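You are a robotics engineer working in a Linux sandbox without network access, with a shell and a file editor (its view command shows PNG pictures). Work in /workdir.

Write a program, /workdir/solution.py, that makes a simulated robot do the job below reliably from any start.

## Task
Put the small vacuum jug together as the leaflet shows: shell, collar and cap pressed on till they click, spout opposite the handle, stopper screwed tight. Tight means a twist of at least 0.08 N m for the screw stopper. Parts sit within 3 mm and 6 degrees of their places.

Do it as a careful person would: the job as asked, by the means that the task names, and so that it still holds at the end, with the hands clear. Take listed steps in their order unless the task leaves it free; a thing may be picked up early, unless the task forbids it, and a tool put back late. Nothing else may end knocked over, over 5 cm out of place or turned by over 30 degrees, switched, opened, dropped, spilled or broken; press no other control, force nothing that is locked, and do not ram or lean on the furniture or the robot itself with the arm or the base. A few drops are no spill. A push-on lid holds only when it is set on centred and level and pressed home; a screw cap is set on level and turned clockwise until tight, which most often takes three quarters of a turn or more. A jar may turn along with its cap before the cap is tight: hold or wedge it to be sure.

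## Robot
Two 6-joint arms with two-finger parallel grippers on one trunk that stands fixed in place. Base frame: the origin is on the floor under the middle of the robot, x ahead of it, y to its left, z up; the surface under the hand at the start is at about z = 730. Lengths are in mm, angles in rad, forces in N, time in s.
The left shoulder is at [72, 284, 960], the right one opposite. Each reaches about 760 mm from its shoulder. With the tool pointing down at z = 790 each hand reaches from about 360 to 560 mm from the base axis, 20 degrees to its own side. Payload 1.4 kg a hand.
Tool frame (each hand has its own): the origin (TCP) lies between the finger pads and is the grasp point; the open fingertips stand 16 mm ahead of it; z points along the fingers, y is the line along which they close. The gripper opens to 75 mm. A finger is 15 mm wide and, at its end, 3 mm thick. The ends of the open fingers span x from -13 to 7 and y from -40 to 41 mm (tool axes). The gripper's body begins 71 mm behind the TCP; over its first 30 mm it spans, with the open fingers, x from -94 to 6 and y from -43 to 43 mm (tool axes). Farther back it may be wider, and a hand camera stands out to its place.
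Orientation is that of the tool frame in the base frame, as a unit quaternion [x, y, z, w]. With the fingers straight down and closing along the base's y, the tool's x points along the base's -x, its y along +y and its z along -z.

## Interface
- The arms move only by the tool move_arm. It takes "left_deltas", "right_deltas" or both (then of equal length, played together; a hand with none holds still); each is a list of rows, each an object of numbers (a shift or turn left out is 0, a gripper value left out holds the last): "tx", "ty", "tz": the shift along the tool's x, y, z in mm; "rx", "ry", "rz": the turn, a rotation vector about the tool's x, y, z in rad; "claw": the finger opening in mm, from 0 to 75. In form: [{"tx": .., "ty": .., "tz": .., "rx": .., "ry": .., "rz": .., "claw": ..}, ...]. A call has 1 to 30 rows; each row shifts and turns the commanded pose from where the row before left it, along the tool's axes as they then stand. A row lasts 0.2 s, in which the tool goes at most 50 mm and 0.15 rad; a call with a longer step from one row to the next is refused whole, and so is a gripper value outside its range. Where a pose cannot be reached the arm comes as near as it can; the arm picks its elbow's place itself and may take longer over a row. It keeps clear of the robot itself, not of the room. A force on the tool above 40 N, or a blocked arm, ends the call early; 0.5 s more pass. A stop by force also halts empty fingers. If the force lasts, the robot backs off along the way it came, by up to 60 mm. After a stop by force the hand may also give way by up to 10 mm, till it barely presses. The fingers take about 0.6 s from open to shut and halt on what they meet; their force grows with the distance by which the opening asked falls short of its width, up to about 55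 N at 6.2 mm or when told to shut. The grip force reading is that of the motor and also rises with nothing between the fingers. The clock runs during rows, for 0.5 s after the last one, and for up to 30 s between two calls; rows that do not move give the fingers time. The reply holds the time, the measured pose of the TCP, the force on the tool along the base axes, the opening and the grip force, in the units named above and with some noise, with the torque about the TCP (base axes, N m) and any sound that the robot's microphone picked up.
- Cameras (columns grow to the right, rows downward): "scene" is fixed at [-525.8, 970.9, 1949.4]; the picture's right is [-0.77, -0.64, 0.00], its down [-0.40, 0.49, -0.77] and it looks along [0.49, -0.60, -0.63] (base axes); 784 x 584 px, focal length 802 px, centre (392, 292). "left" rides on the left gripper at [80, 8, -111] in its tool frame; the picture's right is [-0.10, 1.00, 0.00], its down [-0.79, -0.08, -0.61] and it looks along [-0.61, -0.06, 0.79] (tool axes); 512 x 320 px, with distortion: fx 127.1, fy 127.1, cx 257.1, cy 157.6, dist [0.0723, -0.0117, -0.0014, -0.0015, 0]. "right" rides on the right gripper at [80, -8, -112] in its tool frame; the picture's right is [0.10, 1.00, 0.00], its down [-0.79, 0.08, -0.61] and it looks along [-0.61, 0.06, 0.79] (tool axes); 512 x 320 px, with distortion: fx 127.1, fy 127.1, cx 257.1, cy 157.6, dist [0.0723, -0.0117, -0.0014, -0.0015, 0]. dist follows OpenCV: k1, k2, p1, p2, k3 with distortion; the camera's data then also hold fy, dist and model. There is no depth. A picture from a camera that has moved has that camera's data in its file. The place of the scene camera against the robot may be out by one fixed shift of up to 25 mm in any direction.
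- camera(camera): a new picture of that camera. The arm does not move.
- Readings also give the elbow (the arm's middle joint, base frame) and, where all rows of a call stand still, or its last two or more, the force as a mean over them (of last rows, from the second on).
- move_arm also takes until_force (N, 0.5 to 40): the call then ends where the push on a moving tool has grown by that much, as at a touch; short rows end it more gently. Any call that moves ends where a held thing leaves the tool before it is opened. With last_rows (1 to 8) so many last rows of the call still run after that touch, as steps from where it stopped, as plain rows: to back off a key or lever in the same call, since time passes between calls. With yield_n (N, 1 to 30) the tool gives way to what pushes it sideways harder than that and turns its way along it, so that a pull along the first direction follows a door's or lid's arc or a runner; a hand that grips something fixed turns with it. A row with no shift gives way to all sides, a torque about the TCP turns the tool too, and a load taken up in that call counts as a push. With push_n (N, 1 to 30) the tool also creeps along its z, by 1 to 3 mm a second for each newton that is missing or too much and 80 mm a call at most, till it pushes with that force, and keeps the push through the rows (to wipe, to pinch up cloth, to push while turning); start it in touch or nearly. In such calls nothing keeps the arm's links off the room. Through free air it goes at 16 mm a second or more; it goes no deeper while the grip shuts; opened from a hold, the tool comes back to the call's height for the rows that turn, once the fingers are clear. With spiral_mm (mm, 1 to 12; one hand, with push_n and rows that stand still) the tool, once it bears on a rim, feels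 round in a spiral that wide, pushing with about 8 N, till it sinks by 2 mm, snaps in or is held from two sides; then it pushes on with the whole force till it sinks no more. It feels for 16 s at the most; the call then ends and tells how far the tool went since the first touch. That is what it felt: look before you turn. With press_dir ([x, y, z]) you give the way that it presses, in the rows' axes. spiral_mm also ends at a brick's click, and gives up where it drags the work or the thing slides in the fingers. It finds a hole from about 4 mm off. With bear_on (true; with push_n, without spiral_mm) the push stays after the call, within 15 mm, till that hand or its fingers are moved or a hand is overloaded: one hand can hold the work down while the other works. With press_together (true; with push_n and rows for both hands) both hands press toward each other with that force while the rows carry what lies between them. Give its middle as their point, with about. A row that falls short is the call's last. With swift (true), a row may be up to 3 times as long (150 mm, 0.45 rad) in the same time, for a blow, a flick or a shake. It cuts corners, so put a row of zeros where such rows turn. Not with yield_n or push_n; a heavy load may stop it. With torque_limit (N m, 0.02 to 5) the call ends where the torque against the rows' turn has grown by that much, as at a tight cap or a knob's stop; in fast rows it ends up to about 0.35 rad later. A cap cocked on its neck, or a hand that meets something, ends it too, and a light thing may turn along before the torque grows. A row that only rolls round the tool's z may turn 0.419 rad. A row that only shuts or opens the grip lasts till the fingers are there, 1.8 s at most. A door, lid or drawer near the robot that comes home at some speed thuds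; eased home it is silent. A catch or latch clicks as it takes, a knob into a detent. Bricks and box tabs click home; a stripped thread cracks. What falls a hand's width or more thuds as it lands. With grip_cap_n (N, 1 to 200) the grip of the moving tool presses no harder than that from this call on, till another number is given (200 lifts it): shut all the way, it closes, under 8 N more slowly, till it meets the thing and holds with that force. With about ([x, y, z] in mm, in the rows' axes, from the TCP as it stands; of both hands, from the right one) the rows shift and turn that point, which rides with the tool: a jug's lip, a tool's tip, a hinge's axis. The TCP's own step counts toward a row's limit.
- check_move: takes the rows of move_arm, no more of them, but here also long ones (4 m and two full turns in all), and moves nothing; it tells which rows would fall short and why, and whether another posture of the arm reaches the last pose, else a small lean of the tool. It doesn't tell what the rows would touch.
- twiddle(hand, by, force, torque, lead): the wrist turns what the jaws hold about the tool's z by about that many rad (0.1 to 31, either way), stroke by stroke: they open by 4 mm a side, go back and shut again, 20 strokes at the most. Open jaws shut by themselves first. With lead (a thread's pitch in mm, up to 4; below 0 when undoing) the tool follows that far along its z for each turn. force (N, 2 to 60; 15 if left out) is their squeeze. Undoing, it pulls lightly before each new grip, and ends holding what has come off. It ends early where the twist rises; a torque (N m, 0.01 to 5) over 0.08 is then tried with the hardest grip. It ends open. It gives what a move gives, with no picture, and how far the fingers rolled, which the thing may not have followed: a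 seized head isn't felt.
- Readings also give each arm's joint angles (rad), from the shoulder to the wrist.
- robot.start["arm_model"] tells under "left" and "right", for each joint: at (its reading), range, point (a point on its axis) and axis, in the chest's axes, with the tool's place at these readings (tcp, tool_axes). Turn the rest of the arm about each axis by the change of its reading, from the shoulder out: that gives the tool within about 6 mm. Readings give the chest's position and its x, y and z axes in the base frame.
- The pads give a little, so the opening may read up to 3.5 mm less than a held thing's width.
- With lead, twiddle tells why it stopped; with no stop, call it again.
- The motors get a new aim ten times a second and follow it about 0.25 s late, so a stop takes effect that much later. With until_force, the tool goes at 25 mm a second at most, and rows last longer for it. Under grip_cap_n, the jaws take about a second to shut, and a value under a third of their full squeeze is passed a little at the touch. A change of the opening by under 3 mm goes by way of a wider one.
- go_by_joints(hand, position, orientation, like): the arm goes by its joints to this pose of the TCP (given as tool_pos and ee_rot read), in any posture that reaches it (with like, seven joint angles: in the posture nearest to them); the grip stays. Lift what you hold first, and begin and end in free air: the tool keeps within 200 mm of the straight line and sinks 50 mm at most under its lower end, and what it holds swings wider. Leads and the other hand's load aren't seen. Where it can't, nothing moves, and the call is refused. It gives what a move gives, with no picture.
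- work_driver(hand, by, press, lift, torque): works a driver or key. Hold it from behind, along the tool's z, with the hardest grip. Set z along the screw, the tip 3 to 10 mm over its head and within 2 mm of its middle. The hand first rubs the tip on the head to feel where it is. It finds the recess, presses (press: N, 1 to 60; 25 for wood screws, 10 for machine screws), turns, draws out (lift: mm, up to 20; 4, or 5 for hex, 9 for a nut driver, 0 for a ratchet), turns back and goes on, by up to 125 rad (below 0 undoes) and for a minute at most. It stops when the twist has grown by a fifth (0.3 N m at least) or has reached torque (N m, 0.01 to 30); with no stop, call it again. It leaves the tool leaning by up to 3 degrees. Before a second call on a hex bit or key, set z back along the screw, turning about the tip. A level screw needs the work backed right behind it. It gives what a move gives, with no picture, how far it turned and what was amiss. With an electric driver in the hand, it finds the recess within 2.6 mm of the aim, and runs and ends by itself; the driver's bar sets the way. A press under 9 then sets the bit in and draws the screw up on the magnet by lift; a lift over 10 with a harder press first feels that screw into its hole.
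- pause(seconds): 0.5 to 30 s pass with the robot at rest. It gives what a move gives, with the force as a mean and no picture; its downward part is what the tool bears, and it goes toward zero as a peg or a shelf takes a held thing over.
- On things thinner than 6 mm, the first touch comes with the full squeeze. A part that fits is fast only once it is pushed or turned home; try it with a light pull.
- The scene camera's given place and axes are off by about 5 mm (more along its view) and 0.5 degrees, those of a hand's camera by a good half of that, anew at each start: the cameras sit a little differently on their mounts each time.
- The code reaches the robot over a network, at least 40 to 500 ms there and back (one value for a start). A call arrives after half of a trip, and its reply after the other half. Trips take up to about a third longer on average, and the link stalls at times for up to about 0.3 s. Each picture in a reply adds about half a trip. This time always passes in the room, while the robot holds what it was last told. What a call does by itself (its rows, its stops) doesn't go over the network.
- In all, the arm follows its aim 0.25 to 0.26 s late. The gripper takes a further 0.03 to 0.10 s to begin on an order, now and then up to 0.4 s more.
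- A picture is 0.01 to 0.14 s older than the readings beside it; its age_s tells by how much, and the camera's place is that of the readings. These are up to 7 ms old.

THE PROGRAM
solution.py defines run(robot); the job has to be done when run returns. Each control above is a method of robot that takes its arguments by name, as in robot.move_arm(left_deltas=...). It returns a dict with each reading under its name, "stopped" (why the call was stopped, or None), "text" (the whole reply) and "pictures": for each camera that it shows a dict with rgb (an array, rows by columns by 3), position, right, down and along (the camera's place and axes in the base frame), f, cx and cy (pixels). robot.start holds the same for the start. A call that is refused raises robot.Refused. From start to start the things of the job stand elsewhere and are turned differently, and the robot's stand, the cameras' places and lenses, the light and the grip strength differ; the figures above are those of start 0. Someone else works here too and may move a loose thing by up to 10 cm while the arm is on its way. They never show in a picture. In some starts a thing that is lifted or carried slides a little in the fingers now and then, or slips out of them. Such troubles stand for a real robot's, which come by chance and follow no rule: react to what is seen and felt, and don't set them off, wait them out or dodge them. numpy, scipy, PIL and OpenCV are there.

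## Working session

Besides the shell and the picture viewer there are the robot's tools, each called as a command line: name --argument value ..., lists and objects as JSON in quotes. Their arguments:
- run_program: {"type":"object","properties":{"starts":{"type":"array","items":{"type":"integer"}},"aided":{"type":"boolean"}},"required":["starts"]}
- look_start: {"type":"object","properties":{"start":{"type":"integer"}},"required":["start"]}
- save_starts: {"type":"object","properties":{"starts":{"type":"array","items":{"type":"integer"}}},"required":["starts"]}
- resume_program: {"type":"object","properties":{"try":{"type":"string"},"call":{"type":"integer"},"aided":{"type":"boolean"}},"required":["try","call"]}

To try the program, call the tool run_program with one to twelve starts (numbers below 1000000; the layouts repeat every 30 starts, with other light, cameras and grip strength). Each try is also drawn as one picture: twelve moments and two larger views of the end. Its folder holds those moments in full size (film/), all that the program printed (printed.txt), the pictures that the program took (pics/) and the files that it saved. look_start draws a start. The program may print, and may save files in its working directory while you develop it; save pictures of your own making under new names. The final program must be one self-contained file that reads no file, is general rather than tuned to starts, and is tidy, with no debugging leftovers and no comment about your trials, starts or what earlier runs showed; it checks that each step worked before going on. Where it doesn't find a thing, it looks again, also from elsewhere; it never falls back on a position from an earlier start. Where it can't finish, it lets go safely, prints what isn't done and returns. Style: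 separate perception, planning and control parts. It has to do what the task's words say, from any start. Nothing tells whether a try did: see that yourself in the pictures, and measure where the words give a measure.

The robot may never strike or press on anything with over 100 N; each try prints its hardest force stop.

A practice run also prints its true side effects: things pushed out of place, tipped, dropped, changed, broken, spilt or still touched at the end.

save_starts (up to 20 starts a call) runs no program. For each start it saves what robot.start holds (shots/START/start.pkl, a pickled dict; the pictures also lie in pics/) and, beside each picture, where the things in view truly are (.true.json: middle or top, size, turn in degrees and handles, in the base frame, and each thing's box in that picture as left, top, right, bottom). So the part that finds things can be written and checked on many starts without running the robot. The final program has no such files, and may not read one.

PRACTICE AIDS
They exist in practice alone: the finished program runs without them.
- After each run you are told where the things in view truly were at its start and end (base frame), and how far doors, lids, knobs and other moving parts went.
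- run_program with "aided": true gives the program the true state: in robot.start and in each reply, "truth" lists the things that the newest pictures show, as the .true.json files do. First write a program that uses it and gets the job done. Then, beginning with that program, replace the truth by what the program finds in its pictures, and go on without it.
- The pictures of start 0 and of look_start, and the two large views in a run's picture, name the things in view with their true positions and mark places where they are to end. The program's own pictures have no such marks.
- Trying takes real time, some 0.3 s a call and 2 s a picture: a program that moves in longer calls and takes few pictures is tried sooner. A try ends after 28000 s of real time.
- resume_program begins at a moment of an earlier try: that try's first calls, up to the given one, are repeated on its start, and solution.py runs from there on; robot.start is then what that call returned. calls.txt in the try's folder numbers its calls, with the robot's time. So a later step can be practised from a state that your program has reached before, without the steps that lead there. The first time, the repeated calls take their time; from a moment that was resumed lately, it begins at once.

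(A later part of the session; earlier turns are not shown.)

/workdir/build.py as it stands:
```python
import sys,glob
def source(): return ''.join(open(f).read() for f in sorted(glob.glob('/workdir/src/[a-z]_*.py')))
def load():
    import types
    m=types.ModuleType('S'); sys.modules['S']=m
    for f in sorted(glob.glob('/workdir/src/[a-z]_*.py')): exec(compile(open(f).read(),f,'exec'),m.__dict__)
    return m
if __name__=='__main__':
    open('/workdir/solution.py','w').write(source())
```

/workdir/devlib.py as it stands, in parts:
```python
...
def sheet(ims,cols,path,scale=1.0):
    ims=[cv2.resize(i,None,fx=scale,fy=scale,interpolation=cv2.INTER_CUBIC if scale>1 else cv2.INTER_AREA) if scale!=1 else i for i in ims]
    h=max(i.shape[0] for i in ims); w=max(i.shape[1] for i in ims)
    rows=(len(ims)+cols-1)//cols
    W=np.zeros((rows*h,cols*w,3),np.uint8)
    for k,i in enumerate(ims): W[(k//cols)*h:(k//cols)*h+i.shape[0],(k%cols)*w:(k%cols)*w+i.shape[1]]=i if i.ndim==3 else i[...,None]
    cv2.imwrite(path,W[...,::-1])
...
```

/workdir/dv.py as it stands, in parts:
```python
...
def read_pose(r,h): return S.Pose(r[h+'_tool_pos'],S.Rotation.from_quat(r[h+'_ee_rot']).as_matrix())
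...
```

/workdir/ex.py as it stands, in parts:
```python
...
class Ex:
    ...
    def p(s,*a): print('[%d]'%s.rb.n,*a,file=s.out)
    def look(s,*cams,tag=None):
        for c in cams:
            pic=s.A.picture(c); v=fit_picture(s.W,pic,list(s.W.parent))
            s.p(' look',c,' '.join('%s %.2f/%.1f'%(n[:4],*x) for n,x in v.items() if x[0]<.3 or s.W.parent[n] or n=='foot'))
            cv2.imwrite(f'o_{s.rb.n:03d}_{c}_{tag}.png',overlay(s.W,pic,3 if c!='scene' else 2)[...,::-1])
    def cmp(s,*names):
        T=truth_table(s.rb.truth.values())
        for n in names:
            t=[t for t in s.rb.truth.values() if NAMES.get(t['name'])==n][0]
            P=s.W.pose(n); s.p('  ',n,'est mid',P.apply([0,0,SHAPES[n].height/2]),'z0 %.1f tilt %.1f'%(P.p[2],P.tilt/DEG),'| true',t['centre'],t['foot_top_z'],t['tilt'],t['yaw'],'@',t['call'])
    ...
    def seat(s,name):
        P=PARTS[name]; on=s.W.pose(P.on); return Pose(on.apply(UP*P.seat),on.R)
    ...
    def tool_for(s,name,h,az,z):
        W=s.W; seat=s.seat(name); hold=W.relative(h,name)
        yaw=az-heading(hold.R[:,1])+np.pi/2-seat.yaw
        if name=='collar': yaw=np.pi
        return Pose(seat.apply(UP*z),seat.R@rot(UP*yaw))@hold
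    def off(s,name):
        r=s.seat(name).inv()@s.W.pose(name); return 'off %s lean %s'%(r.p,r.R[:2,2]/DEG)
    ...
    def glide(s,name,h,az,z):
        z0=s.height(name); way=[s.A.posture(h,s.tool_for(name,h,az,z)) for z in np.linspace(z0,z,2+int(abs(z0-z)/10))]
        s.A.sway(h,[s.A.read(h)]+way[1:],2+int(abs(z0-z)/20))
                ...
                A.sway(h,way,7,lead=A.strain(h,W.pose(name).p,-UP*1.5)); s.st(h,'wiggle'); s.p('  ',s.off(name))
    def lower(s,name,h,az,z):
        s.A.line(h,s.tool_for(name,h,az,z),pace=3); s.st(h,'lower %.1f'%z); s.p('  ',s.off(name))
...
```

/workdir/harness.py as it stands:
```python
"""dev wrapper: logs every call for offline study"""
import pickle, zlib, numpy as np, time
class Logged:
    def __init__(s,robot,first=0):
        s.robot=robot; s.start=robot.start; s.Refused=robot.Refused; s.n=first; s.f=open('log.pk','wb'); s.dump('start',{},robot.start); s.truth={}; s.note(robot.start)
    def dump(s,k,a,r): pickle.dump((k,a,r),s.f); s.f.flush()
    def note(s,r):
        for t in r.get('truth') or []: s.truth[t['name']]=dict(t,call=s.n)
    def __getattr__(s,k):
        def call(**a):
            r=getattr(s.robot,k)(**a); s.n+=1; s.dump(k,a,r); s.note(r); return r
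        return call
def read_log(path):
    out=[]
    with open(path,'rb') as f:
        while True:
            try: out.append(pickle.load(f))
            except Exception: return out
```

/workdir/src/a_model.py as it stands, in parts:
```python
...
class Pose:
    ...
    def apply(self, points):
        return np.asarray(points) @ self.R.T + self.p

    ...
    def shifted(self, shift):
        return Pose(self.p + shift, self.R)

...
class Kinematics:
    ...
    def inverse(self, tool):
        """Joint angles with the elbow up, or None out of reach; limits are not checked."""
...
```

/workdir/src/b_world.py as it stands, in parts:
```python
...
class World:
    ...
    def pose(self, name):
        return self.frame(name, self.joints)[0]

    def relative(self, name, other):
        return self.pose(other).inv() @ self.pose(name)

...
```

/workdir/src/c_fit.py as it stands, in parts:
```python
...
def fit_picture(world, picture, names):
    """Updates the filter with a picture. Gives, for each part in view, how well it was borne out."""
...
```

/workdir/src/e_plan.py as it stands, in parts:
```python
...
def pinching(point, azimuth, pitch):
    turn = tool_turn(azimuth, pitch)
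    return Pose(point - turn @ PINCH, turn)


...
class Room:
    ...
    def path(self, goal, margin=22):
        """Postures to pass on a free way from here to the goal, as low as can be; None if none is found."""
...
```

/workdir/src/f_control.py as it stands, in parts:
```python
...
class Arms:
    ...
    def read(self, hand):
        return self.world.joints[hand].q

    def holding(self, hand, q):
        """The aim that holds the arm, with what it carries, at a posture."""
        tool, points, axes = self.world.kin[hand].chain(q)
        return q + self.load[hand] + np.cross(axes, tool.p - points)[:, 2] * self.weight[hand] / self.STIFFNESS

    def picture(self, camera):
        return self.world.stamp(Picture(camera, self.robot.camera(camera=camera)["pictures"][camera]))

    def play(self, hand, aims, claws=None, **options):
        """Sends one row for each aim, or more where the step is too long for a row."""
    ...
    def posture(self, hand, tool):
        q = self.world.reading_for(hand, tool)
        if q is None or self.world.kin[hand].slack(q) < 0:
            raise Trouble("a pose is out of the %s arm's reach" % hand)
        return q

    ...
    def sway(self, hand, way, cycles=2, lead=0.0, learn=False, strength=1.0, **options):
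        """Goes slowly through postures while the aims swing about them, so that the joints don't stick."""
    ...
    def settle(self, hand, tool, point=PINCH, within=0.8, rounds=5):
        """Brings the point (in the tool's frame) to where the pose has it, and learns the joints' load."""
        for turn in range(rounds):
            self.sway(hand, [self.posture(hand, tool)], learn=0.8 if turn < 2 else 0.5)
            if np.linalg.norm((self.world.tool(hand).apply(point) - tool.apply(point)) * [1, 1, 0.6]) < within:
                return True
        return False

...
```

```bash
cd /workdir; cut -c1-170 runs/017_start27/out.txt | sed -n 10,140p; cat runs/017_start27/printed.txt | tail -5
```

```text
[99]    rel [-0.49  0.48  9.93]
[100]   lifted pinch [309.4  462.11 906.6 ] F [-0.9, 0.3, -6.1] gap 50.6 26.3 None []
[101]  look left shel 0.67/0.9
[101]    rel [-1.06  0.26 10.35]
[101]    shell est mid [308.47 461.91 832.42] z0 758.4 tilt 0.6 | true [321.0, 439.0, 831.0] [757.0, 905.0] 0 123.0 @ 101
[103]   hover pinch [ 321.05   29.5  1061.58] F [-3.5, 3.9, -5.3] gap 50.6 27.0 None []
[104]    observer [-102.07 -201.56   81.46]
[105]  look left shel 0.66/0.9
[106]  look right foot 0.70/0.7 line 0.56/1.0 shel 0.52/0.4
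[106]    off [ -5.39  -1.7  172.64] lean [ 0.15 -0.38]
[106]    shell est mid [321.13  28.77 988.44] z0 914.4 tilt 0.5 | true [305.0, 14.0, 988.0] [913.0, 1063.0] 1 44.0 @ 106
[106]    foot est mid [324.66  31.48 741.27] z0 729.8 tilt 0.3 | true [325.0, 32.0, 741.0] [730.0, 753.0] 0 15.0 @ 106
[107]    line off [ -3.97  -1.93 160.49] lean [ 0.23 -0.56] load [ 0.37  0.38 -0.33 -0.33 -0.01  0.06]
[109]    settled True 2 off [ -0.2   -0.44 163.22] lean [-0.1  -0.04]
[110]  look left shel 0.65/0.9
[111]  look right foot 0.73/0.7 line 0.71/1.0 shel 0.59/0.5
[111]    off [ -0.48  -0.72 164.08] lean [-0.06  0.19]
[111]    shell est mid [325.23  31.51 979.85] z0 905.8 tilt 0.3 | true [309.0, 17.0, 979.0] [904.0, 1055.0] 1 45.0 @ 111
[111]    foot est mid [324.67  31.47 741.27] z0 729.8 tilt 0.3 | true [325.0, 32.0, 741.0] [730.0, 753.0] 0 15.0 @ 111
[113]    settled True 2 off [  0.51   0.29 163.61] lean [ 0.06 -0.02]
[115]    line off [ 0.86  0.34 32.3 ] lean [ 0.21 -0.18] load [-0.05  0.16 -0.86  0.23 -0.24 -0.17]
[117]    settled True 2 off [ 0.57 -0.43 29.44] lean [-0.02  0.06]
[118]  look left foot 0.96/0.1 shel 0.65/1.0
[119]  look right foot 0.68/0.5 shel 0.71/0.9
[119]    off [-0.31  0.02 29.04] lean [0.05 0.1 ]
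[119]    shell est mid [324.83  31.83 844.82] z0 770.8 tilt 0.4 | true [309.0, 17.0, 844.0] [769.0, 920.0] 1 45.0 @ 119
[119]    foot est mid [324.69  31.48 741.28] z0 729.8 tilt 0.3 | true [325.0, 32.0, 741.0] [730.0, 753.0] 0 15.0 @ 119
[123]    settled True 4 off [ 0.04 -0.25 30.12] lean [ 0.05 -0.06]
[123] STATE low_shell
[124]   descend 23.1 pinch [325.21  32.81 914.44] F [-0.1, -0.4, -1.1] gap 50.6 26.5 None []
[124]    off [ 0.04  1.09 25.28] lean [ 0.03 -0.21]
[125]   descend 18.3 pinch [326.03  31.62 912.15] F [1.0, -0.8, -0.7] gap 50.6 26.2 None []
[125]    off [ 0.93 -1.22 23.  ] lean [-0.14  0.15]
[126]   wiggle pinch [324.1   33.67 907.51] F [0.1, -0.3, -2.4] gap 50.6 26.5 None []
[126]    off [-1.88  4.18 18.38] lean [ 0.48 -0.97]
[127]   descend 11.4 pinch [325.4   32.2  902.99] F [0.3, 0.0, -1.9] gap 50.6 26.4 None []
[127]    off [ 0.01  0.16 13.83] lean [ 0.06 -0.09]
[128]   descend 6.8 pinch [325.82  32.11 899.98] F [1.5, -0.4, -0.3] gap 50.6 26.7 None []
[128]    off [ 0.72 -0.52 10.83] lean [-0.06  0.09]
[129]   descend 3.8 pinch [326.04  31.43 897.58] F [0.3, 0.7, -0.9] gap 50.6 26.5 None []
[129]    off [ 0.7  -1.35  8.43] lean [-0.04  0.13]
[130]   wiggle pinch [325.82  31.92 894.07] F [3.4, -2.4, -1.6] gap 50.6 26.7 None []
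[130]    off [-0.44  1.23  4.92] lean [ 0.38 -0.66]
[131]   descend -2.1 pinch [326.27  31.67 891.07] F [0.6, -1.0, -0.5] gap 50.6 26.3 None []
[131]    off [ 0.49 -0.53  1.92] lean [ 0.16 -0.12]
[132]   descend -3.0 pinch [326.45  31.35 890.99] F [0.2, 0.2, 0.5] gap 50.6 25.9 None []
[132]    off [ 0.91 -1.43  1.84] lean [0.03 0.09]
[133]   push 3 pinch [326.23  31.83 890.65] F [0.9, -1.1, 0.8] gap 50.6 26.8 None []
[133]    off [ 0.68 -0.32  1.5 ] lean [ 0.09 -0.13]
[134]   push 6 pinch [326.56  31.76 889.89] F [0.4, 0.0, 3.2] gap 50.6 25.9 None []
[134]    off [0.77 0.01 0.74] lean [ 0.17 -0.32]
[135]   push 9 pinch [325.98  32.41 888.75] F [-0.5, -1.4, 5.3] gap 50.6 26.3 None ['snap']
[135]    off [ 0.67  1.5  -0.39] lean [ 0.07 -0.6 ]
[136]   relaxed pinch [326.42  31.45 889.26] F [-1.0, 0.1, -1.1] gap 50.6 26.6 None []
[137]   open pinch [326.32  31.42 889.3 ] F [-2.3, 0.2, -0.7] gap 65.4 0.0 None []
[140]  look left line 0.60/0.3 shel 0.58/0.7
[141]  look right foot 0.68/0.2 line 0.53/0.3 shel 0.68/0.7
[141]    off [-0.09  1.02  0.37] lean [-0.14 -1.05]
[141]    shell est mid [324.84  31.28 816.15] z0 742.2 tilt 1.0 | true [309.0, 17.0, 816.0] [742.0, 890.0] 0 44.0 @ 141
[141]    foot est mid [324.69  31.47 741.29] z0 729.8 tilt 0.3 | true [325.0, 32.0, 741.0] [730.0, 753.0] 0 15.0 @ 141
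[141]    foot est mid [324.69  31.47 741.29] z0 729.8 tilt 0.3 | true [325.0, 32.0, 741.0] [730.0, 753.0] 0 15.0 @ 141
[141] STATE pre_seal
[141] choose seal right 0.0 23.26448803480612 31.35530418102856
[143]   above pinch [ 333.56 -183.57  772.98] F [0.3, 0.2, 2.1] gap 75.0 0.0 None []
[144]  look right foot 0.68/0.2 infu 0.00/0.1 shel 0.61/0.5
[146]   down pinch [ 334.26 -182.06  741.75] F [0.4, 0.3, 0.1] gap 75.0 0.0 None []
[147]  look right foot 0.74/0.2 shel 0.64/0.4
[149]   settled True 2 pinch [ 335.56 -181.69  739.45] F [0.6, -1.1, -0.7] gap 75.0 0.0 None []
[149]    want [ 335.02 -181.71  739.93]
[150]   shut pinch [ 335.47 -181.71  739.54] F [0.0, 0.3, -0.6] gap 49.9 26.1 None []
[150]    rel [-0.57  0.18  8.61]
[151]   lifted pinch [ 335.69 -182.03  768.42] F [-0.2, 0.0, -3.8] gap 49.9 26.1 None []
[152]  look right foot 0.80/0.2 seal 0.77/1.0 shel 0.59/0.5
[152]    rel [-0.32  0.08  8.78]
[152]    seal est mid [ 333.92 -182.44  763.9 ] z0 758.9 tilt 0.5 | true [334.0, -180.0, 764.0] [758.0, 769.0] 0 74.0 @ 152
[154]   hover pinch [325.32  31.62 919.76] F [1.2, 1.2, -0.6] gap 49.9 25.6 None []
[155]    observer [-117.89  186.45   69.54]
[156]  look right seal 0.81/1.0 shel 0.75/0.7
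[157]  look left foot 1.00/0.2 line 0.78/0.3 seal 0.70/0.7 shel 0.80/0.8
[157]    off [-1.35  0.57 20.31] lean [-0.34  0.14]
[157]    seal est mid [324.98  32.9  914.2 ] z0 909.2 tilt 0.4 | true [325.0, 34.0, 914.0] [908.0, 920.0] 1 82.0 @ 157
[157]    liner est mid [325.74  32.43 819.88] z0 744.9 tilt 0.6 | true [325.0, 33.0, 821.0] [746.0, 896.0] 0 -59.0 @ 157
[158]    line off [-0.97 -0.69  7.5 ] lean [-0.18  0.44] load [ 0.01 -0.19 -0.24  0.06 -0.03 -0.02]
[163]    settled True 5 off [ 0.03 -0.07 11.86] lean [ 0.01 -0.09]
[164]  look right seal 0.81/1.0 shel 0.74/0.7
[165]  look left foot 1.00/0.2 line 0.00/0.1 seal 0.70/0.8 shel 0.80/0.8
[165]    off [ 0.08  0.58 12.62] lean [ 0.07 -0.25]
[165]    seal est mid [325.88  31.81 906.48] z0 901.5 tilt 0.9 | true [326.0, 33.0, 906.0] [900.0, 912.0] 1 82.0 @ 165
[165]    liner est mid [325.75  32.43 819.87] z0 744.9 tilt 0.6 | true [325.0, 33.0, 821.0] [746.0, 896.0] 0 -59.0 @ 165
[167]    settled True 2 off [ 0.06 -0.59 10.98] lean [ 0.09 -0.05]
[167] STATE low_seal
[168]   descend 4.0 pinch [326.09  32.04 906.06] F [-2.3, -2.8, -1.1] gap 49.9 26.5 None []
[168]    off [-0.14  0.8   6.55] lean [ 0.04 -0.25]
[169]   descend -0.5 pinch [326.24  32.06 907.07] F [2.8, 2.8, 4.5] gap 49.9 25.9 None []
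[169]    off [-0.05  0.99  7.56] lean [-0.04 -0.53]
[170]   wiggle pinch [326.38  31.74 906.81] F [0.4, 0.2, 1.3] gap 49.9 26.3 None []
[170]    off [0.32 0.84 7.3 ] lean [-0.21 -0.18]
[171]   descend 0.3 pinch [326.4   31.73 906.82] F [6.6, 5.6, 4.9] gap 49.9 25.7 None []
[171]    off [0.33 0.88 7.31] lean [-0.17 -0.35]
[172]   wiggle pinch [328.09  32.91 906.69] F [0.4, -0.2, 1.0] gap 49.9 26.2 None []
[172]    off [0.4  2.99 7.15] lean [-0.15 -0.55]
[173]   descend 0.2 pinch [327.74  32.77 906.56] F [3.5, 3.3, 3.2] gap 49.9 26.2 None []
[173]    off [0.28 2.66 7.03] lean [-0.03 -0.77]
[174]   wiggle pinch [328.49  31.92 906.35] F [-1.3, -3.0, -1.2] gap 49.9 26.2 None []
[174]    off [1.45 2.7  6.82] lean [-0.25 -0.51]
[175]   descend -0.2 pinch [329.    31.63 906.21] F [-2.0, -2.4, 1.9] gap 49.9 26.5 None []
[175]    off [1.98 3.05 6.69] lean [-0.18 -1.17]
[176]   wiggle pinch [328.18  31.47 906.51] F [-1.0, -1.0, 0.1] gap 49.9 25.8 None []
[176]    off [1.61 2.22 6.99] lean [-0.14 -0.73]
[177]   push 3 pinch [328.54  31.42 906.35] F [1.1, -0.3, 1.9] gap 49.9 26.4 None []
[177]    off [1.86 2.53 6.83] lean [-0.12 -0.97]
[178]   relaxed pinch [328.61  31.48 906.82] F [1.7, 2.1, 0.6] gap 49.9 25.6 None []
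[179]   open pinch [328.55  31.55 906.89] F [2.5, 2.0, 0.7] gap 65.0 0.0 None []
[182]  look right seal 0.66/1.0 shel 0.77/0.6
[183]  look left foot 1.00/0.2 seal 0.00/1.0 shel 0.77/0.7
[183]    off [ 1.73 -0.48  5.95] lean [ 0.63 -0.33]
[183]    seal est mid [326.03  29.8  899.79] z0 894.8 tilt 1.3 | true [335.0, 30.0, 896.0] [878.0, 914.0] 30 78.0 @ 183
[183]    liner est mid [325.73  32.38 819.87] z0 744.9 tilt 0.7 | true [324.0, 32.0, 821.0] [746.0, 896.0] 0 -62.0 @ 183
[183]    foot est mid [324.71  31.48 741.31] z0 729.8 tilt 0.3 | true [325.0, 32.0, 741.0] [730.0, 753.0] 0 15.0 @ 183
[183] STATE pre_collar
[183] choose collar left 10.0 -91.77824463743552 15.814265643968639
[188]   above pinch [478.87  41.21 808.09] F [-0.4, 0.7, 1.4] gap 74.6 0.1 None []
[189]  look left foot 1.00/0.2 seal 0.41/0.6 shel 0.68/0.7
[191]   down pinch [483.91  37.53 766.58] F [-3.9, 2.7, -0.9] gap 74.6 0.0 None []
[192]  look left foot 0.95/0.2 shel 0.80/0.6
[197]   settled True 5 pinch [483.26  38.18 760.38] F [4.3, -2.6, 0.3] gap 74.6 0.0 None []
[197]    want [482.54  38.55 759.86]
[198]   shut pinch [483.05  38.28 759.96] F [0.4, -0.7, 1.1] gap 58.4 25.8 None []
[198]    rel [-0.67 -0.55  9.05]
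[199]   lifted pinch [481.04  40.07 780.41] F [0.1, -0.2, -3.0] gap 58.4 26.7 None []
[200]  look left foot 0.91/0.2 seal 0.38/0.2 shel 0.72/0.7 coll 0.41/1.0
```

```bash
cd /workdir; cat > t7.py <<'E'
import sys
from dv import *
from harness import read_log
def crop_at(run,calls,state,name,half=45,sc=5,z=0):
    L=read_log(f'runs/{run}/log.pk'); W,aim,load,n=pickle.load(open(f'runs/{run}/state_{state}.pk','rb'))
    return L,W,n
run=sys.argv[1]; first=int(sys.argv[2]); ims=[]
L=read_log(f'runs/{run}/log.pk')
import glob
for spec in sys.argv[3:]:
    c,u,v,h=map(int,spec.split(','))
    d=list(L[c-first][2]['pictures'].values())[0]
    im=d['rgb'][max(v-h,0):v+h,max(u-h,0):u+h]
    ims.append(cv2.resize(im,(480,480),interpolation=cv2.INTER_CUBIC))
sheet(ims,min(3,len(ims)),'v/a.png')
E
python - <<'E'
import cv2,numpy as np
a=[cv2.resize(cv2.imread('/workdir/runs/017_start27/'+f),None,fx=.5,fy=.5,interpolation=cv2.INTER_AREA) for f in ('o_164_right_low.png','o_165_left_low.png')]
cv2.imwrite('/workdir/v/a.png',np.hstack(a))
E
```

```text
(no output)
```

View /workdir/v/a.png

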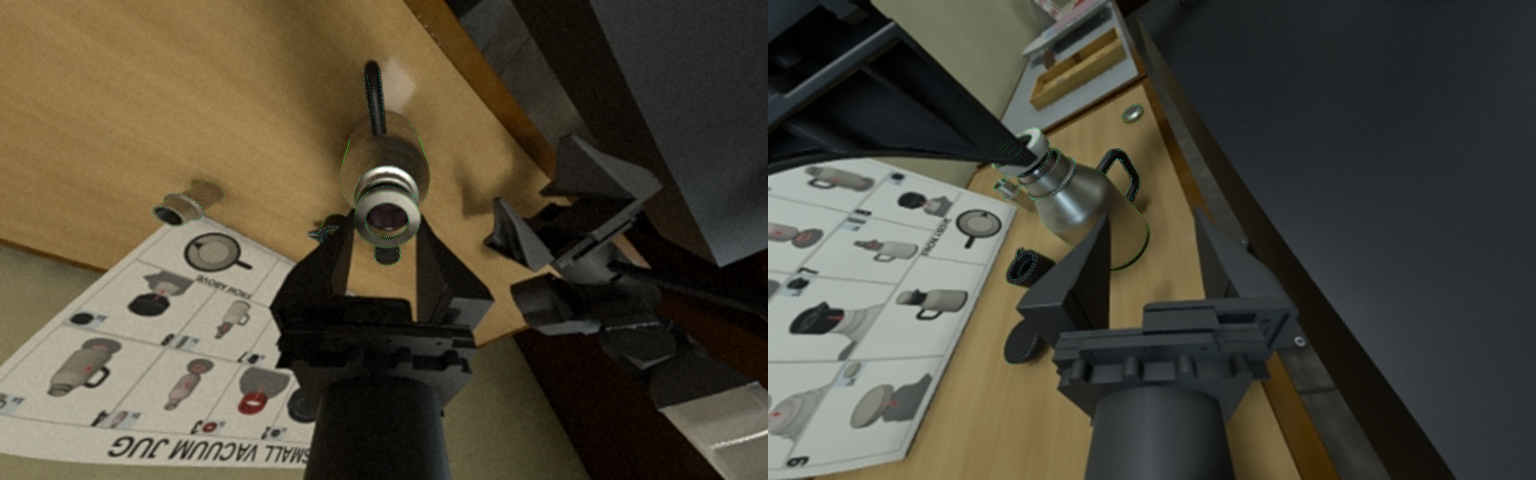

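```bash
cd /workdir; rm v/a.png; python t7.py 017_start27 90 164,258,135,36 165,180,112,36 183,180,112,36 157,180,108,36 141,256,160,150 182,258,150,60
```

```text
(no output)
```

View /workdir/v/a.png

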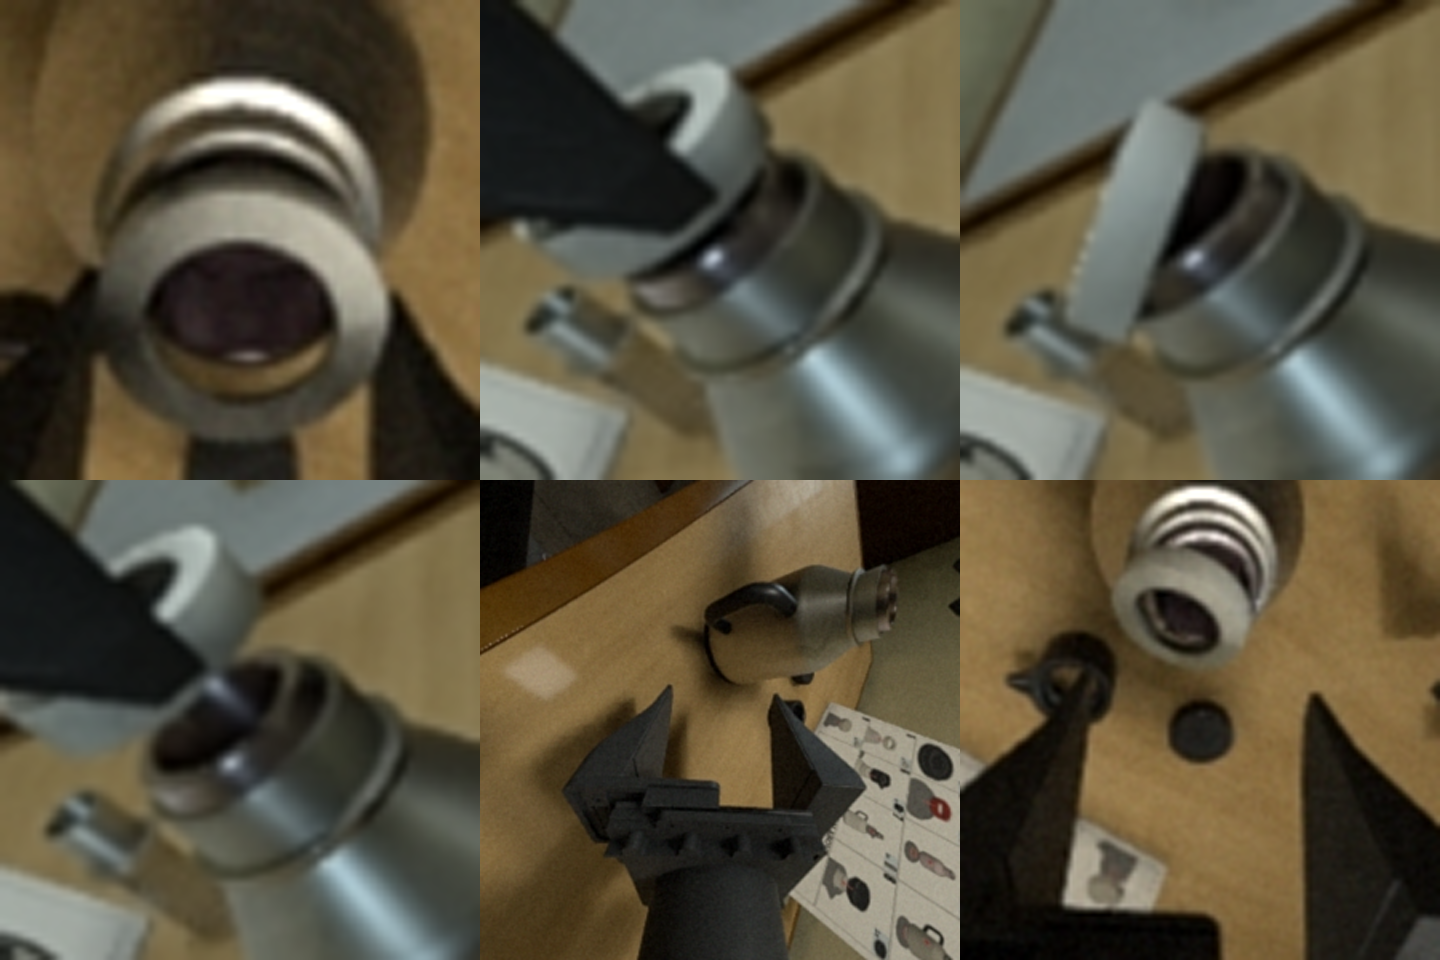

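```bash
cd /workdir; python - <<'E'
s=open('ex.py').read()
s=s.replace("    def lower(s","""    def tap(s,name,h,az,xy,z_free,z_to):
        W,A=s.W,s.A; at=lambda z: s.tool_for(name,h,az,z).shifted([xy[0],xy[1],0])
        ok=A.settle(h,at(z_free),W.relative(name,h).p,within=.5,rounds=4); a=W.pose(name).p-s.seat(name).p
        A.sway(h,[A.posture(h,at(z)) for z in (z_free,z_to)],3,strength=.9); b=W.pose(name).p-s.seat(name).p
        s.p('tap',xy,ok,a,b,A.reply[h+'_ft_force']); return b[2]
    def lower(s""")
open('ex.py','w').write(s)
E
cat > solution.py <<'E'
import sys; sys.path.insert(0,'/workdir')
from ex import *
def run(robot):
    e=Ex(robot,'/workdir/runs/017_start27/state_low_seal.pk')
    az=31.355*DEG
    e.p('liner top',e.seat('seal').p,'shell top',e.W.pose('shell').apply(UP*148))
    for xy in [(0,0),(-1,0),(-.5,1),(-.5,-1),(.5,1),(.5,-1),(1,0),(-2,0),(-1.5,1),(-1.5,-1),(0,2),(0,-2),(0,0),(-1,0)]:
        if e.tap('seal','right',az,xy,9.5,3)<4.5:
            e.glide('seal','right',az,-2); e.p(e.off('seal')); e.look('left'); e.cmp('seal','liner')
            e.glide('seal','right',az,10)
E
```

```text
(no output)
```

resume_program --try "017_start27" --call 167 --aided true

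```text
start 27: the program ran to its end; ended at 631 s after 79 calls; force stops 0; side effects: vj seal is still touched; picture: runs/018_start27/film.png
truly, at the start (base frame, mm): jug foot middle [325.0, 32.0, 741.0], turned 15.0 degrees; buffer ring middle [335.0, 171.0, 738.0], turned -8.0 degrees; silvered liner middle [391.0, 277.0, 805.0], turned -17.0 degrees; sealing ring middle [335.0, -180.0, 735.0], turned 74.0 degrees; tea infuser middle [536.0, -153.0, 770.0], turned 15.0 degrees; steel shell middle [321.0, 440.0, 804.0], turned 123.0 degrees; pouring collar middle [485.0, 31.0, 750.0], turned -70.0 degrees; screw stopper middle [470.0, 147.0, 743.0], turned 59.0 degrees; steel cap middle [248.0, -330.0, 737.0], turned 24.0 degrees
truly, at the end (base frame, mm): jug foot middle [325.0, 32.0, 741.0], turned 15.0 degrees; silvered liner middle [324.0, 33.0, 821.0], turned -60.0 degrees; sealing ring middle [324.0, 33.0, 899.0], turned 83.0 degrees; tea infuser middle [536.0, -153.0, 770.0], turned 15.0 degrees; steel shell middle [309.0, 17.0, 816.0], turned 44.0 degrees; pouring collar middle [485.0, 31.0, 750.0], turned -70.0 degrees; screw stopper middle [470.0, 147.0, 743.0], turned 59.0 degrees; steel cap middle [248.0, -330.0, 737.0], turned 24.0 degrees; leaflet middle [714.0, 15.0, 863.0], turned -98.0 degrees
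```

```bash
cd /workdir; cut -c1-170 runs/018_start27/out.txt; cat runs/018_start27/printed.txt | tail -5
```

```text
[167] liner top [325.46  31.72 888.86] shell top [325.06  30.7  889.88]
[172] tap (0, 0) False [-0.41 -1.03  6.8 ] [-0.28  0.14  2.47] [0.7, 2.0, -0.6]
[173] off [-0.33  0.3   1.96] lean [ 0.14 -0.18]
[174]  look left foot 1.00/0.2 seal 0.63/0.7 shel 0.80/0.7
[174]    seal est mid [325.6   32.1  896.14] z0 891.1 tilt 0.9 | true [326.0, 33.0, 896.0] [890.0, 902.0] 1 82.0 @ 174
[174]    liner est mid [325.75  32.42 819.87] z0 744.9 tilt 0.6 | true [325.0, 33.0, 821.0] [746.0, 896.0] 0 -59.0 @ 174
[178] tap (-1, 0) True [-0.72 -0.36  9.08] [-1.41 -0.27  3.11] [1.4, -0.4, -1.7]
[179] off [-0.5  -0.43  2.37] lean [ 0.03 -0.27]
[180]  look left foot 1.00/0.2 seal 0.65/0.7 shel 0.79/0.7
[180]    seal est mid [324.66  31.64 896.25] z0 891.2 tilt 1.0 | true [325.0, 33.0, 896.0] [890.0, 902.0] 2 82.0 @ 180
[180]    liner est mid [325.74  32.42 819.88] z0 744.9 tilt 0.6 | true [325.0, 33.0, 821.0] [746.0, 896.0] 0 -59.0 @ 180
[186] tap (-0.5, 1) False [-0.23  0.77  7.46] [0.11 1.27 8.03] [0.9, 0.5, 2.0]
[191] tap (-0.5, -1) True [-0.82 -1.07 10.06] [0.03 0.26 4.64] [-1.4, -2.4, -1.4]
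[196] tap (0.5, 1) False [-0.03  0.39  6.27] [0.32 0.43 2.83] [1.1, 1.5, 1.4]
[197] off [-0.1   0.38  2.32] lean [ 0.05 -0.08]
[198]  look left foot 0.99/0.2 seal 0.63/0.7 shel 0.79/0.7
[198]    seal est mid [325.6   31.85 896.06] z0 891.1 tilt 0.7 | true [326.0, 33.0, 896.0] [890.0, 902.0] 2 82.0 @ 198
[198]    liner est mid [325.74  32.41 819.88] z0 744.9 tilt 0.6 | true [325.0, 33.0, 821.0] [746.0, 896.0] 0 -59.0 @ 198
[204] tap (0.5, -1) False [ 1.16 -0.41  9.95] [-0.23 -1.56  6.98] [-4.9, -4.9, -1.7]
[209] tap (1, 0) False [ 0.72 -0.89  9.44] [ 0.6  -0.46  7.71] [2.4, 3.7, 3.8]
[214] tap (-2, 0) False [-1.89  0.61  9.67] [-1.33  0.52  6.46] [4.5, 4.3, 1.9]
[219] tap (-1.5, 1) False [-1.07  1.26  9.67] [-1.22  0.63  3.17] [3.0, 4.3, 0.9]
[220] off [-0.86 -0.69  2.01] lean [-0.13 -0.18]
[221]  look left foot 0.99/0.2 seal 0.64/0.6 shel 0.78/0.7
[221]    seal est mid [324.15  31.68 895.94] z0 890.9 tilt 0.7 | true [324.0, 33.0, 896.0] [890.0, 902.0] 1 83.0 @ 221
[221]    liner est mid [325.74  32.41 819.88] z0 744.9 tilt 0.6 | true [325.0, 33.0, 821.0] [746.0, 896.0] 0 -59.0 @ 221
[227] tap (-1.5, -1) False [-2.47 -1.06  8.01] [-1.53 -0.58  5.59] [3.9, 3.5, 1.4]
[232] tap (0, 2) False [-0.27  1.23  8.13] [-0.9   0.95  7.96] [0.9, 2.3, 2.6]
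[236] tap (0, -2) True [ 0.26 -1.94  9.51] [ 0.21 -0.76  8.34] [3.1, 4.0, 3.3]
[241] tap (0, 0) False [-1.25 -1.49  7.92] [-0.14 -0.15  7.49] [1.2, 1.1, 2.8]
[246] tap (-1, 0) False [-1.42 -0.63  8.68] [-1.69  0.06  5.55] [2.5, 1.8, 0.1]
```

```bash
cd /workdir
cat > solution.py <<'E'
import sys; sys.path.insert(0,'/workdir')
from ex import *
import copy
def run(robot):
    e=Ex(robot,'/workdir/runs/017_start27/state_low_seal.pk'); W,A=e.W,e.A; h='right'
    az=31.355*DEG; rng=np.random.default_rng(0)
    q0=A.posture(h,e.tool_for('seal',h,az,16)); e.p('q0',q0/DEG)
    A.sway(h,[q0],2)
    for k in range(10):
        g=q0+rng.normal(0,.15*DEG,6); b=A.read(h); A.sway(h,[g],2)
        pic=A.picture(h); V=copy.deepcopy(W); V.joints[h].play[:]=0; pic.joints=dict(V.joints); s=V.slot[h,'stray']; V.P[s,s]+=np.eye(6)*(.15*DEG)**2
        p0=V.relative('seal','shell').p; x0=V.x[s].copy(); fit_picture(V,pic,list(V.parent))
        e.p('moved',(A.read(h)-b)/DEG,'res',(A.read(h)-g)/DEG,'stray',(V.x[s]-x0)/DEG,'d',V.pose('shell').R@(V.relative('seal','shell').p-p0))
    for name,amps in (('sway',[1.25,1.21,1.15,1.09,1.03,.97,.91,.85]),('long',np.linspace(1.35,.8,12)),('flat',[1.15]*6),('low',np.linspace(1.1,.7,8))):
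        R=[]
        for k in range(10):
            g=A.read(h).copy(); m=np.array([0,0,0,1,1,1.]); g=g*(1-m)+m*(q0+rng.normal(0,.2*DEG,6))
            base=A.aim[h]*(1-m)+m*A.holding(h,g)
            A.play(h,[base+m*A.FRICTION*a*(-1)**(i//2) for i,a in enumerate(amps)]+[base]); R.append((A.read(h)-g)/DEG)
        R=np.array(R); e.p(name,'mean',R.mean(0),'sd',R.std(0)); e.p(R[:,3],R[:,4])
    m=np.eye(6)[1]*W.kin[h].signs[1]
    for k in range(8):
        b=A.read(h); d=(.8 if k%2==0 else -.8)*DEG; goal=A.aim[h].copy(); goal[1]=(A.holding(h,b+m*d)+m*np.sign(d)*.85*A.FRICTION)[1]
        A.play(h,list(np.linspace(A.aim[h],goal,4)[1:])); e.p('dip',(A.read(h)-b)/DEG,e.off('seal'))
E
```

```text
(no output)
```

resume_program --try "017_start27" --call 167 --aided true

```text
start 27: the program ran to its end; ended at 575 s after 69 calls; force stops 0; side effects: vj seal is still touched; picture: runs/019_start27/film.png
truly, at the start (base frame, mm): jug foot middle [325.0, 32.0, 741.0], turned 15.0 degrees; buffer ring middle [335.0, 171.0, 738.0], turned -8.0 degrees; silvered liner middle [391.0, 277.0, 805.0], turned -17.0 degrees; sealing ring middle [335.0, -180.0, 735.0], turned 74.0 degrees; tea infuser middle [536.0, -153.0, 770.0], turned 15.0 degrees; steel shell middle [321.0, 440.0, 804.0], turned 123.0 degrees; pouring collar middle [485.0, 31.0, 750.0], turned -70.0 degrees; screw stopper middle [470.0, 147.0, 743.0], turned 59.0 degrees; steel cap middle [248.0, -330.0, 737.0], turned 24.0 degrees
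truly, at the end (base frame, mm): jug foot middle [325.0, 32.0, 741.0], turned 15.0 degrees; silvered liner middle [325.0, 33.0, 821.0], turned -59.0 degrees; sealing ring middle [327.0, 32.0, 906.0], turned 82.0 degrees; tea infuser middle [536.0, -153.0, 770.0], turned 15.0 degrees; steel shell middle [309.0, 17.0, 816.0], turned 44.0 degrees; pouring collar middle [485.0, 31.0, 750.0], turned -70.0 degrees; screw stopper middle [470.0, 147.0, 743.0], turned 59.0 degrees; steel cap middle [248.0, -330.0, 737.0], turned 24.0 degrees; leaflet middle [714.0, 15.0, 863.0], turned -98.0 degrees
```

```bash
cd /workdir; d=$(ls -d runs/* | tail -1); echo $d; cut -c1-210 $d/out.txt; tail -5 $d/printed.txt
```

```text
runs/019_start27
[167] q0 [48.46 44.38 55.05 78.84 86.14 24.6 ]
[170] moved [ 0.05  0.15 -0.15  0.26 -0.13  0.12] res [ 0.06 -0.22 -0.48  0.27  0.11  0.14] stray [-0.02 -0.1   0.    0.08 -0.01 -0.1 ] d [-0.09 -0.39  0.77]
[172] moved [ 0.02  0.36 -0.06 -0.36 -0.05 -0.19] res [-0.1  -0.02 -0.33  0.11  0.08 -0.  ] stray [-0.02 -0.04  0.06  0.1   0.03 -0.13] d [-0.23 -0.78  0.15]
[174] moved [-0.36 -0.05 -0.44  0.2   0.04  0.16] res [ 0.09  0.11 -0.68  0.22  0.1   0.21] stray [ 0.09 -0.07  0.04  0.11  0.01 -0.11] d [-0.9  -0.14  0.46]
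[176] moved [ 0.25 -0.1   0.88  0.16 -0.07 -0.14] res [-0.07 -0.19  0.02  0.07  0.05 -0.03] stray [-0.07 -0.08 -0.02  0.02  0.03 -0.15] d [ 0.59 -0.49  0.7 ]
[178] moved [ 0.12  0.1  -1.26  0.15  0.29  0.12] res [-0.02  0.05 -1.14  0.56  0.31  0.11] stray [-0.05 -0.07  0.03  0.11  0.04 -0.12] d [ 0.06 -0.91  0.49]
[180] moved [-0.05 -0.06  1.31 -0.29 -0.05 -0.02] res [0.21 0.04 0.08 0.05 0.16 0.07] stray [ 0.02 -0.05  0.03  0.06 -0.02 -0.17] d [-0.38 -0.31  0.31]
[182] moved [-0.12  0.11 -0.24  0.27 -0.27  0.03] res [ 0.04  0.14 -0.3   0.18  0.12 -0.08] stray [ 0.06 -0.11  0.04  0.1  -0.01 -0.16] d [-0.74 -0.22  0.71]
[184] moved [ 0.21 -0.14  0.01 -0.35  0.49  0.18] res [-0.06 -0.14 -0.22  0.1   0.2   0.04] stray [-0.08 -0.07  0.05  0.1   0.06 -0.13] d [ 0.22 -1.14  0.41]
[186] moved [ 0.08  0.04  0.99 -0.44 -0.15 -0.26] res [-0.05 -0.18  0.75 -0.21  0.27 -0.02] stray [-0.02 -0.06  0.07  0.05  0.05 -0.18] d [-0.16 -0.76  0.23]
[188] moved [-0.29 -0.06 -0.61  0.42 -0.24 -0.21] res [ 0.13 -0.1   0.14 -0.08  0.2  -0.03] stray [ 0.11 -0.07  0.03  0.07 -0.06 -0.15] d [-1.05  0.25  0.44]
[198] sway mean [-0.    0.   -0.05  0.13  0.23  0.06] sd [0.03 0.11 0.22 0.16 0.1  0.08]
[198] [ 0.04  0.32  0.15  0.23 -0.17  0.22  0.1   0.1  -0.08  0.4 ] [0.38 0.23 0.21 0.3  0.25 0.03 0.18 0.33 0.13 0.28]
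[208] long mean [ 0.   -0.02  0.02  0.05  0.21  0.12] sd [0.05 0.09 0.15 0.22 0.11 0.16]
[208] [ 0.13  0.15  0.28 -0.1  -0.37  0.48  0.07 -0.05 -0.12 -0.  ] [0.04 0.17 0.09 0.32 0.26 0.1  0.2  0.33 0.23 0.37]
[218] flat mean [-0.   -0.02  0.03  0.28  0.38  0.44] sd [0.06 0.1  0.19 0.18 0.05 0.07]
[218] [ 0.06  0.42  0.45  0.41  0.36  0.34  0.41 -0.09  0.37  0.11] [0.38 0.37 0.31 0.41 0.41 0.47 0.44 0.34 0.37 0.33]
[228] low mean [ 0.01  0.03 -0.02  0.19  0.35  0.31] sd [0.04 0.14 0.25 0.13 0.12 0.1 ]
[228] [0.13 0.07 0.25 0.25 0.15 0.53 0.04 0.17 0.14 0.17] [0.16 0.45 0.37 0.47 0.29 0.39 0.19 0.5  0.19 0.45]
[229] dip [-0.05  0.31  0.32 -0.21 -0.02 -0.06] off [ 1.42 -0.92 13.33] lean [-0.2   0.49]
[230] dip [-0.02 -0.11 -0.19  0.14 -0.02 -0.01] off [ 1.37 -0.72 14.73] lean [-0.16  0.36]
[231] dip [ 0.05  0.12  0.15 -0.12  0.02  0.05] off [ 1.29 -0.93 13.4 ] lean [-0.2  0.5]
[232] dip [ 0.04 -0.   -0.76  0.35  0.02 -0.06] off [ 0.91  0.46 16.17] lean [-0.14  0.13]
[233] dip [ 0.11  0.68 -0.04 -0.01  0.09  0.09] off [ 0.92 -0.   11.55] lean [-0.33  0.74]
[234] dip [-0.11 -0.04 -0.15  0.04 -0.02  0.01] off [ 1.08  0.57 12.4 ] lean [-0.28  0.59]
[235] dip [ 0.07 -0.07  0.76 -0.53  0.02 -0.05] off [ 1.14 -0.13  9.99] lean [-0.33  0.73]
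[236] dip [-0.03 -0.04 -0.17  0.22 -0.    0.09] off [ 1.18 -0.3  10.96] lean [-0.33  0.73]
```

```bash
cd /workdir; cat > t8.py <<'E'
from dv import *
from S import *
from harness import read_log
W,aim,load,n=pickle.load(open('runs/017_start27/state_low_seal.pk','rb'))
k=W.kin['right']; print(k.limits/DEG,k.signs,k.base,k.links)
L=read_log('runs/019_start27/log.pk')
for kk,a,r in L[-9:]:
    q=np.array(r['right_joint angles'])[k.JOINTS]; print(q/DEG,k.inverse(read_pose(r,'right'))/DEG)
for pt in (0,10,20,30,40):
    for z in (745,900,950):
        print(pt,z,[ (r,int(q[2]/DEG),int(q[3]/DEG)) for r in range(300,700,50) if (q:=k.inverse(pinching(k.base*[1,1,0]+[r,0,z],0,pt*DEG))) is not None])
E
python t8.py
```

```text
[[-148.    173.  ]
 [ -88.    118.  ]
 [  18.76  175.  ]
 [ -88.     88.  ]
 [   2.    178.  ]
 [-118.    118.  ]] [ 1.  1.  1.  1. -1. -1.] [  60.2 -299.9  919.3] [(40.89999999999998+20.008483604598084j), (263.9821762905917-0.024066196603769185j), (60.00973880547804+245.03957077863691j), (-74.03105905740813-0.03472347002667675j)]
[48.41 44.4  54.89 79.13 86.29 25.1 ] [48.43 44.36 54.97 79.07 86.34 25.17]
[48.41 44.81 55.12 79.01 86.29 25.1 ] [48.38 44.67 55.29 78.86 86.31 25.11]
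[48.41 44.69 54.77 79.18 86.29 25.1 ] [48.36 44.56 55.1  79.   86.29 25.1 ]
[48.41 44.81 55.   79.01 86.29 25.1 ] [48.42 44.68 55.25 78.88 86.31 25.15]
[48.41 44.69 54.49 79.18 86.29 25.1 ] [48.46 44.67 54.49 79.24 86.34 25.09]
[48.47 45.32 54.49 79.18 86.29 25.1 ] [48.56 45.36 54.45 79.23 86.43 25.17]
[48.41 45.21 54.37 79.18 86.29 25.1 ] [48.45 45.32 54.3  79.27 86.41 25.18]
[48.47 45.32 55.   78.78 86.4  25.1 ] [48.52 45.24 55.06 78.74 86.43 25.13]
[48.41 45.32 54.6  79.13 86.29 25.1 ] [48.5  45.2  54.88 78.95 86.43 25.22]
0 745 [(300, 115, 29), (350, 100, 36), (400, 83, 45), (450, 60, 56)]
0 900 [(300, 100, 61), (350, 85, 66), (400, 66, 73), (450, 32, 88)]
0 950 [(300, 91, 72), (350, 75, 77), (400, 53, 85)]
10 745 [(300, 127, 14), (350, 113, 21), (400, 98, 28), (450, 80, 36), (500, 56, 48)]
10 900 [(300, 111, 50), (350, 98, 53), (400, 82, 57), (450, 62, 65)]
10 950 [(300, 102, 61), (350, 89, 64), (400, 72, 68), (450, 48, 78)]
20 745 [(300, 139, 0), (350, 126, 4), (400, 112, 11), (450, 96, 18), (500, 78, 27), (550, 52, 40)]
20 900 [(300, 122, 38), (350, 110, 39), (400, 97, 42), (450, 81, 47), (500, 60, 55)]
20 950 [(300, 112, 50), (350, 101, 50), (400, 88, 53), (450, 71, 58), (500, 45, 68)]
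30 745 [(300, 149, -18), (350, 137, -12), (400, 124, -6), (450, 110, 0), (500, 94, 7), (550, 75, 17), (600, 48, 31)]
30 900 [(300, 132, 27), (350, 122, 26), (400, 110, 27), (450, 97, 30), (500, 80, 36), (550, 58, 44)]
30 950 [(300, 123, 39), (350, 113, 37), (400, 102, 38), (450, 88, 41), (500, 70, 47), (550, 44, 57)]
40 745 [(300, 159, -39), (350, 147, -32), (400, 135, -26), (450, 121, -19), (500, 107, -11), (550, 91, -3), (600, 71, 7), (650, 40, 23)]
40 900 [(300, 143, 14), (350, 134, 11), (400, 123, 11), (450, 110, 13), (500, 96, 17), (550, 79, 23), (600, 57, 33)]
40 950 [(300, 133, 27), (350, 125, 24), (400, 115, 23), (450, 103, 24), (500, 88, 28), (550, 70, 34), (600, 43, 45)]
```

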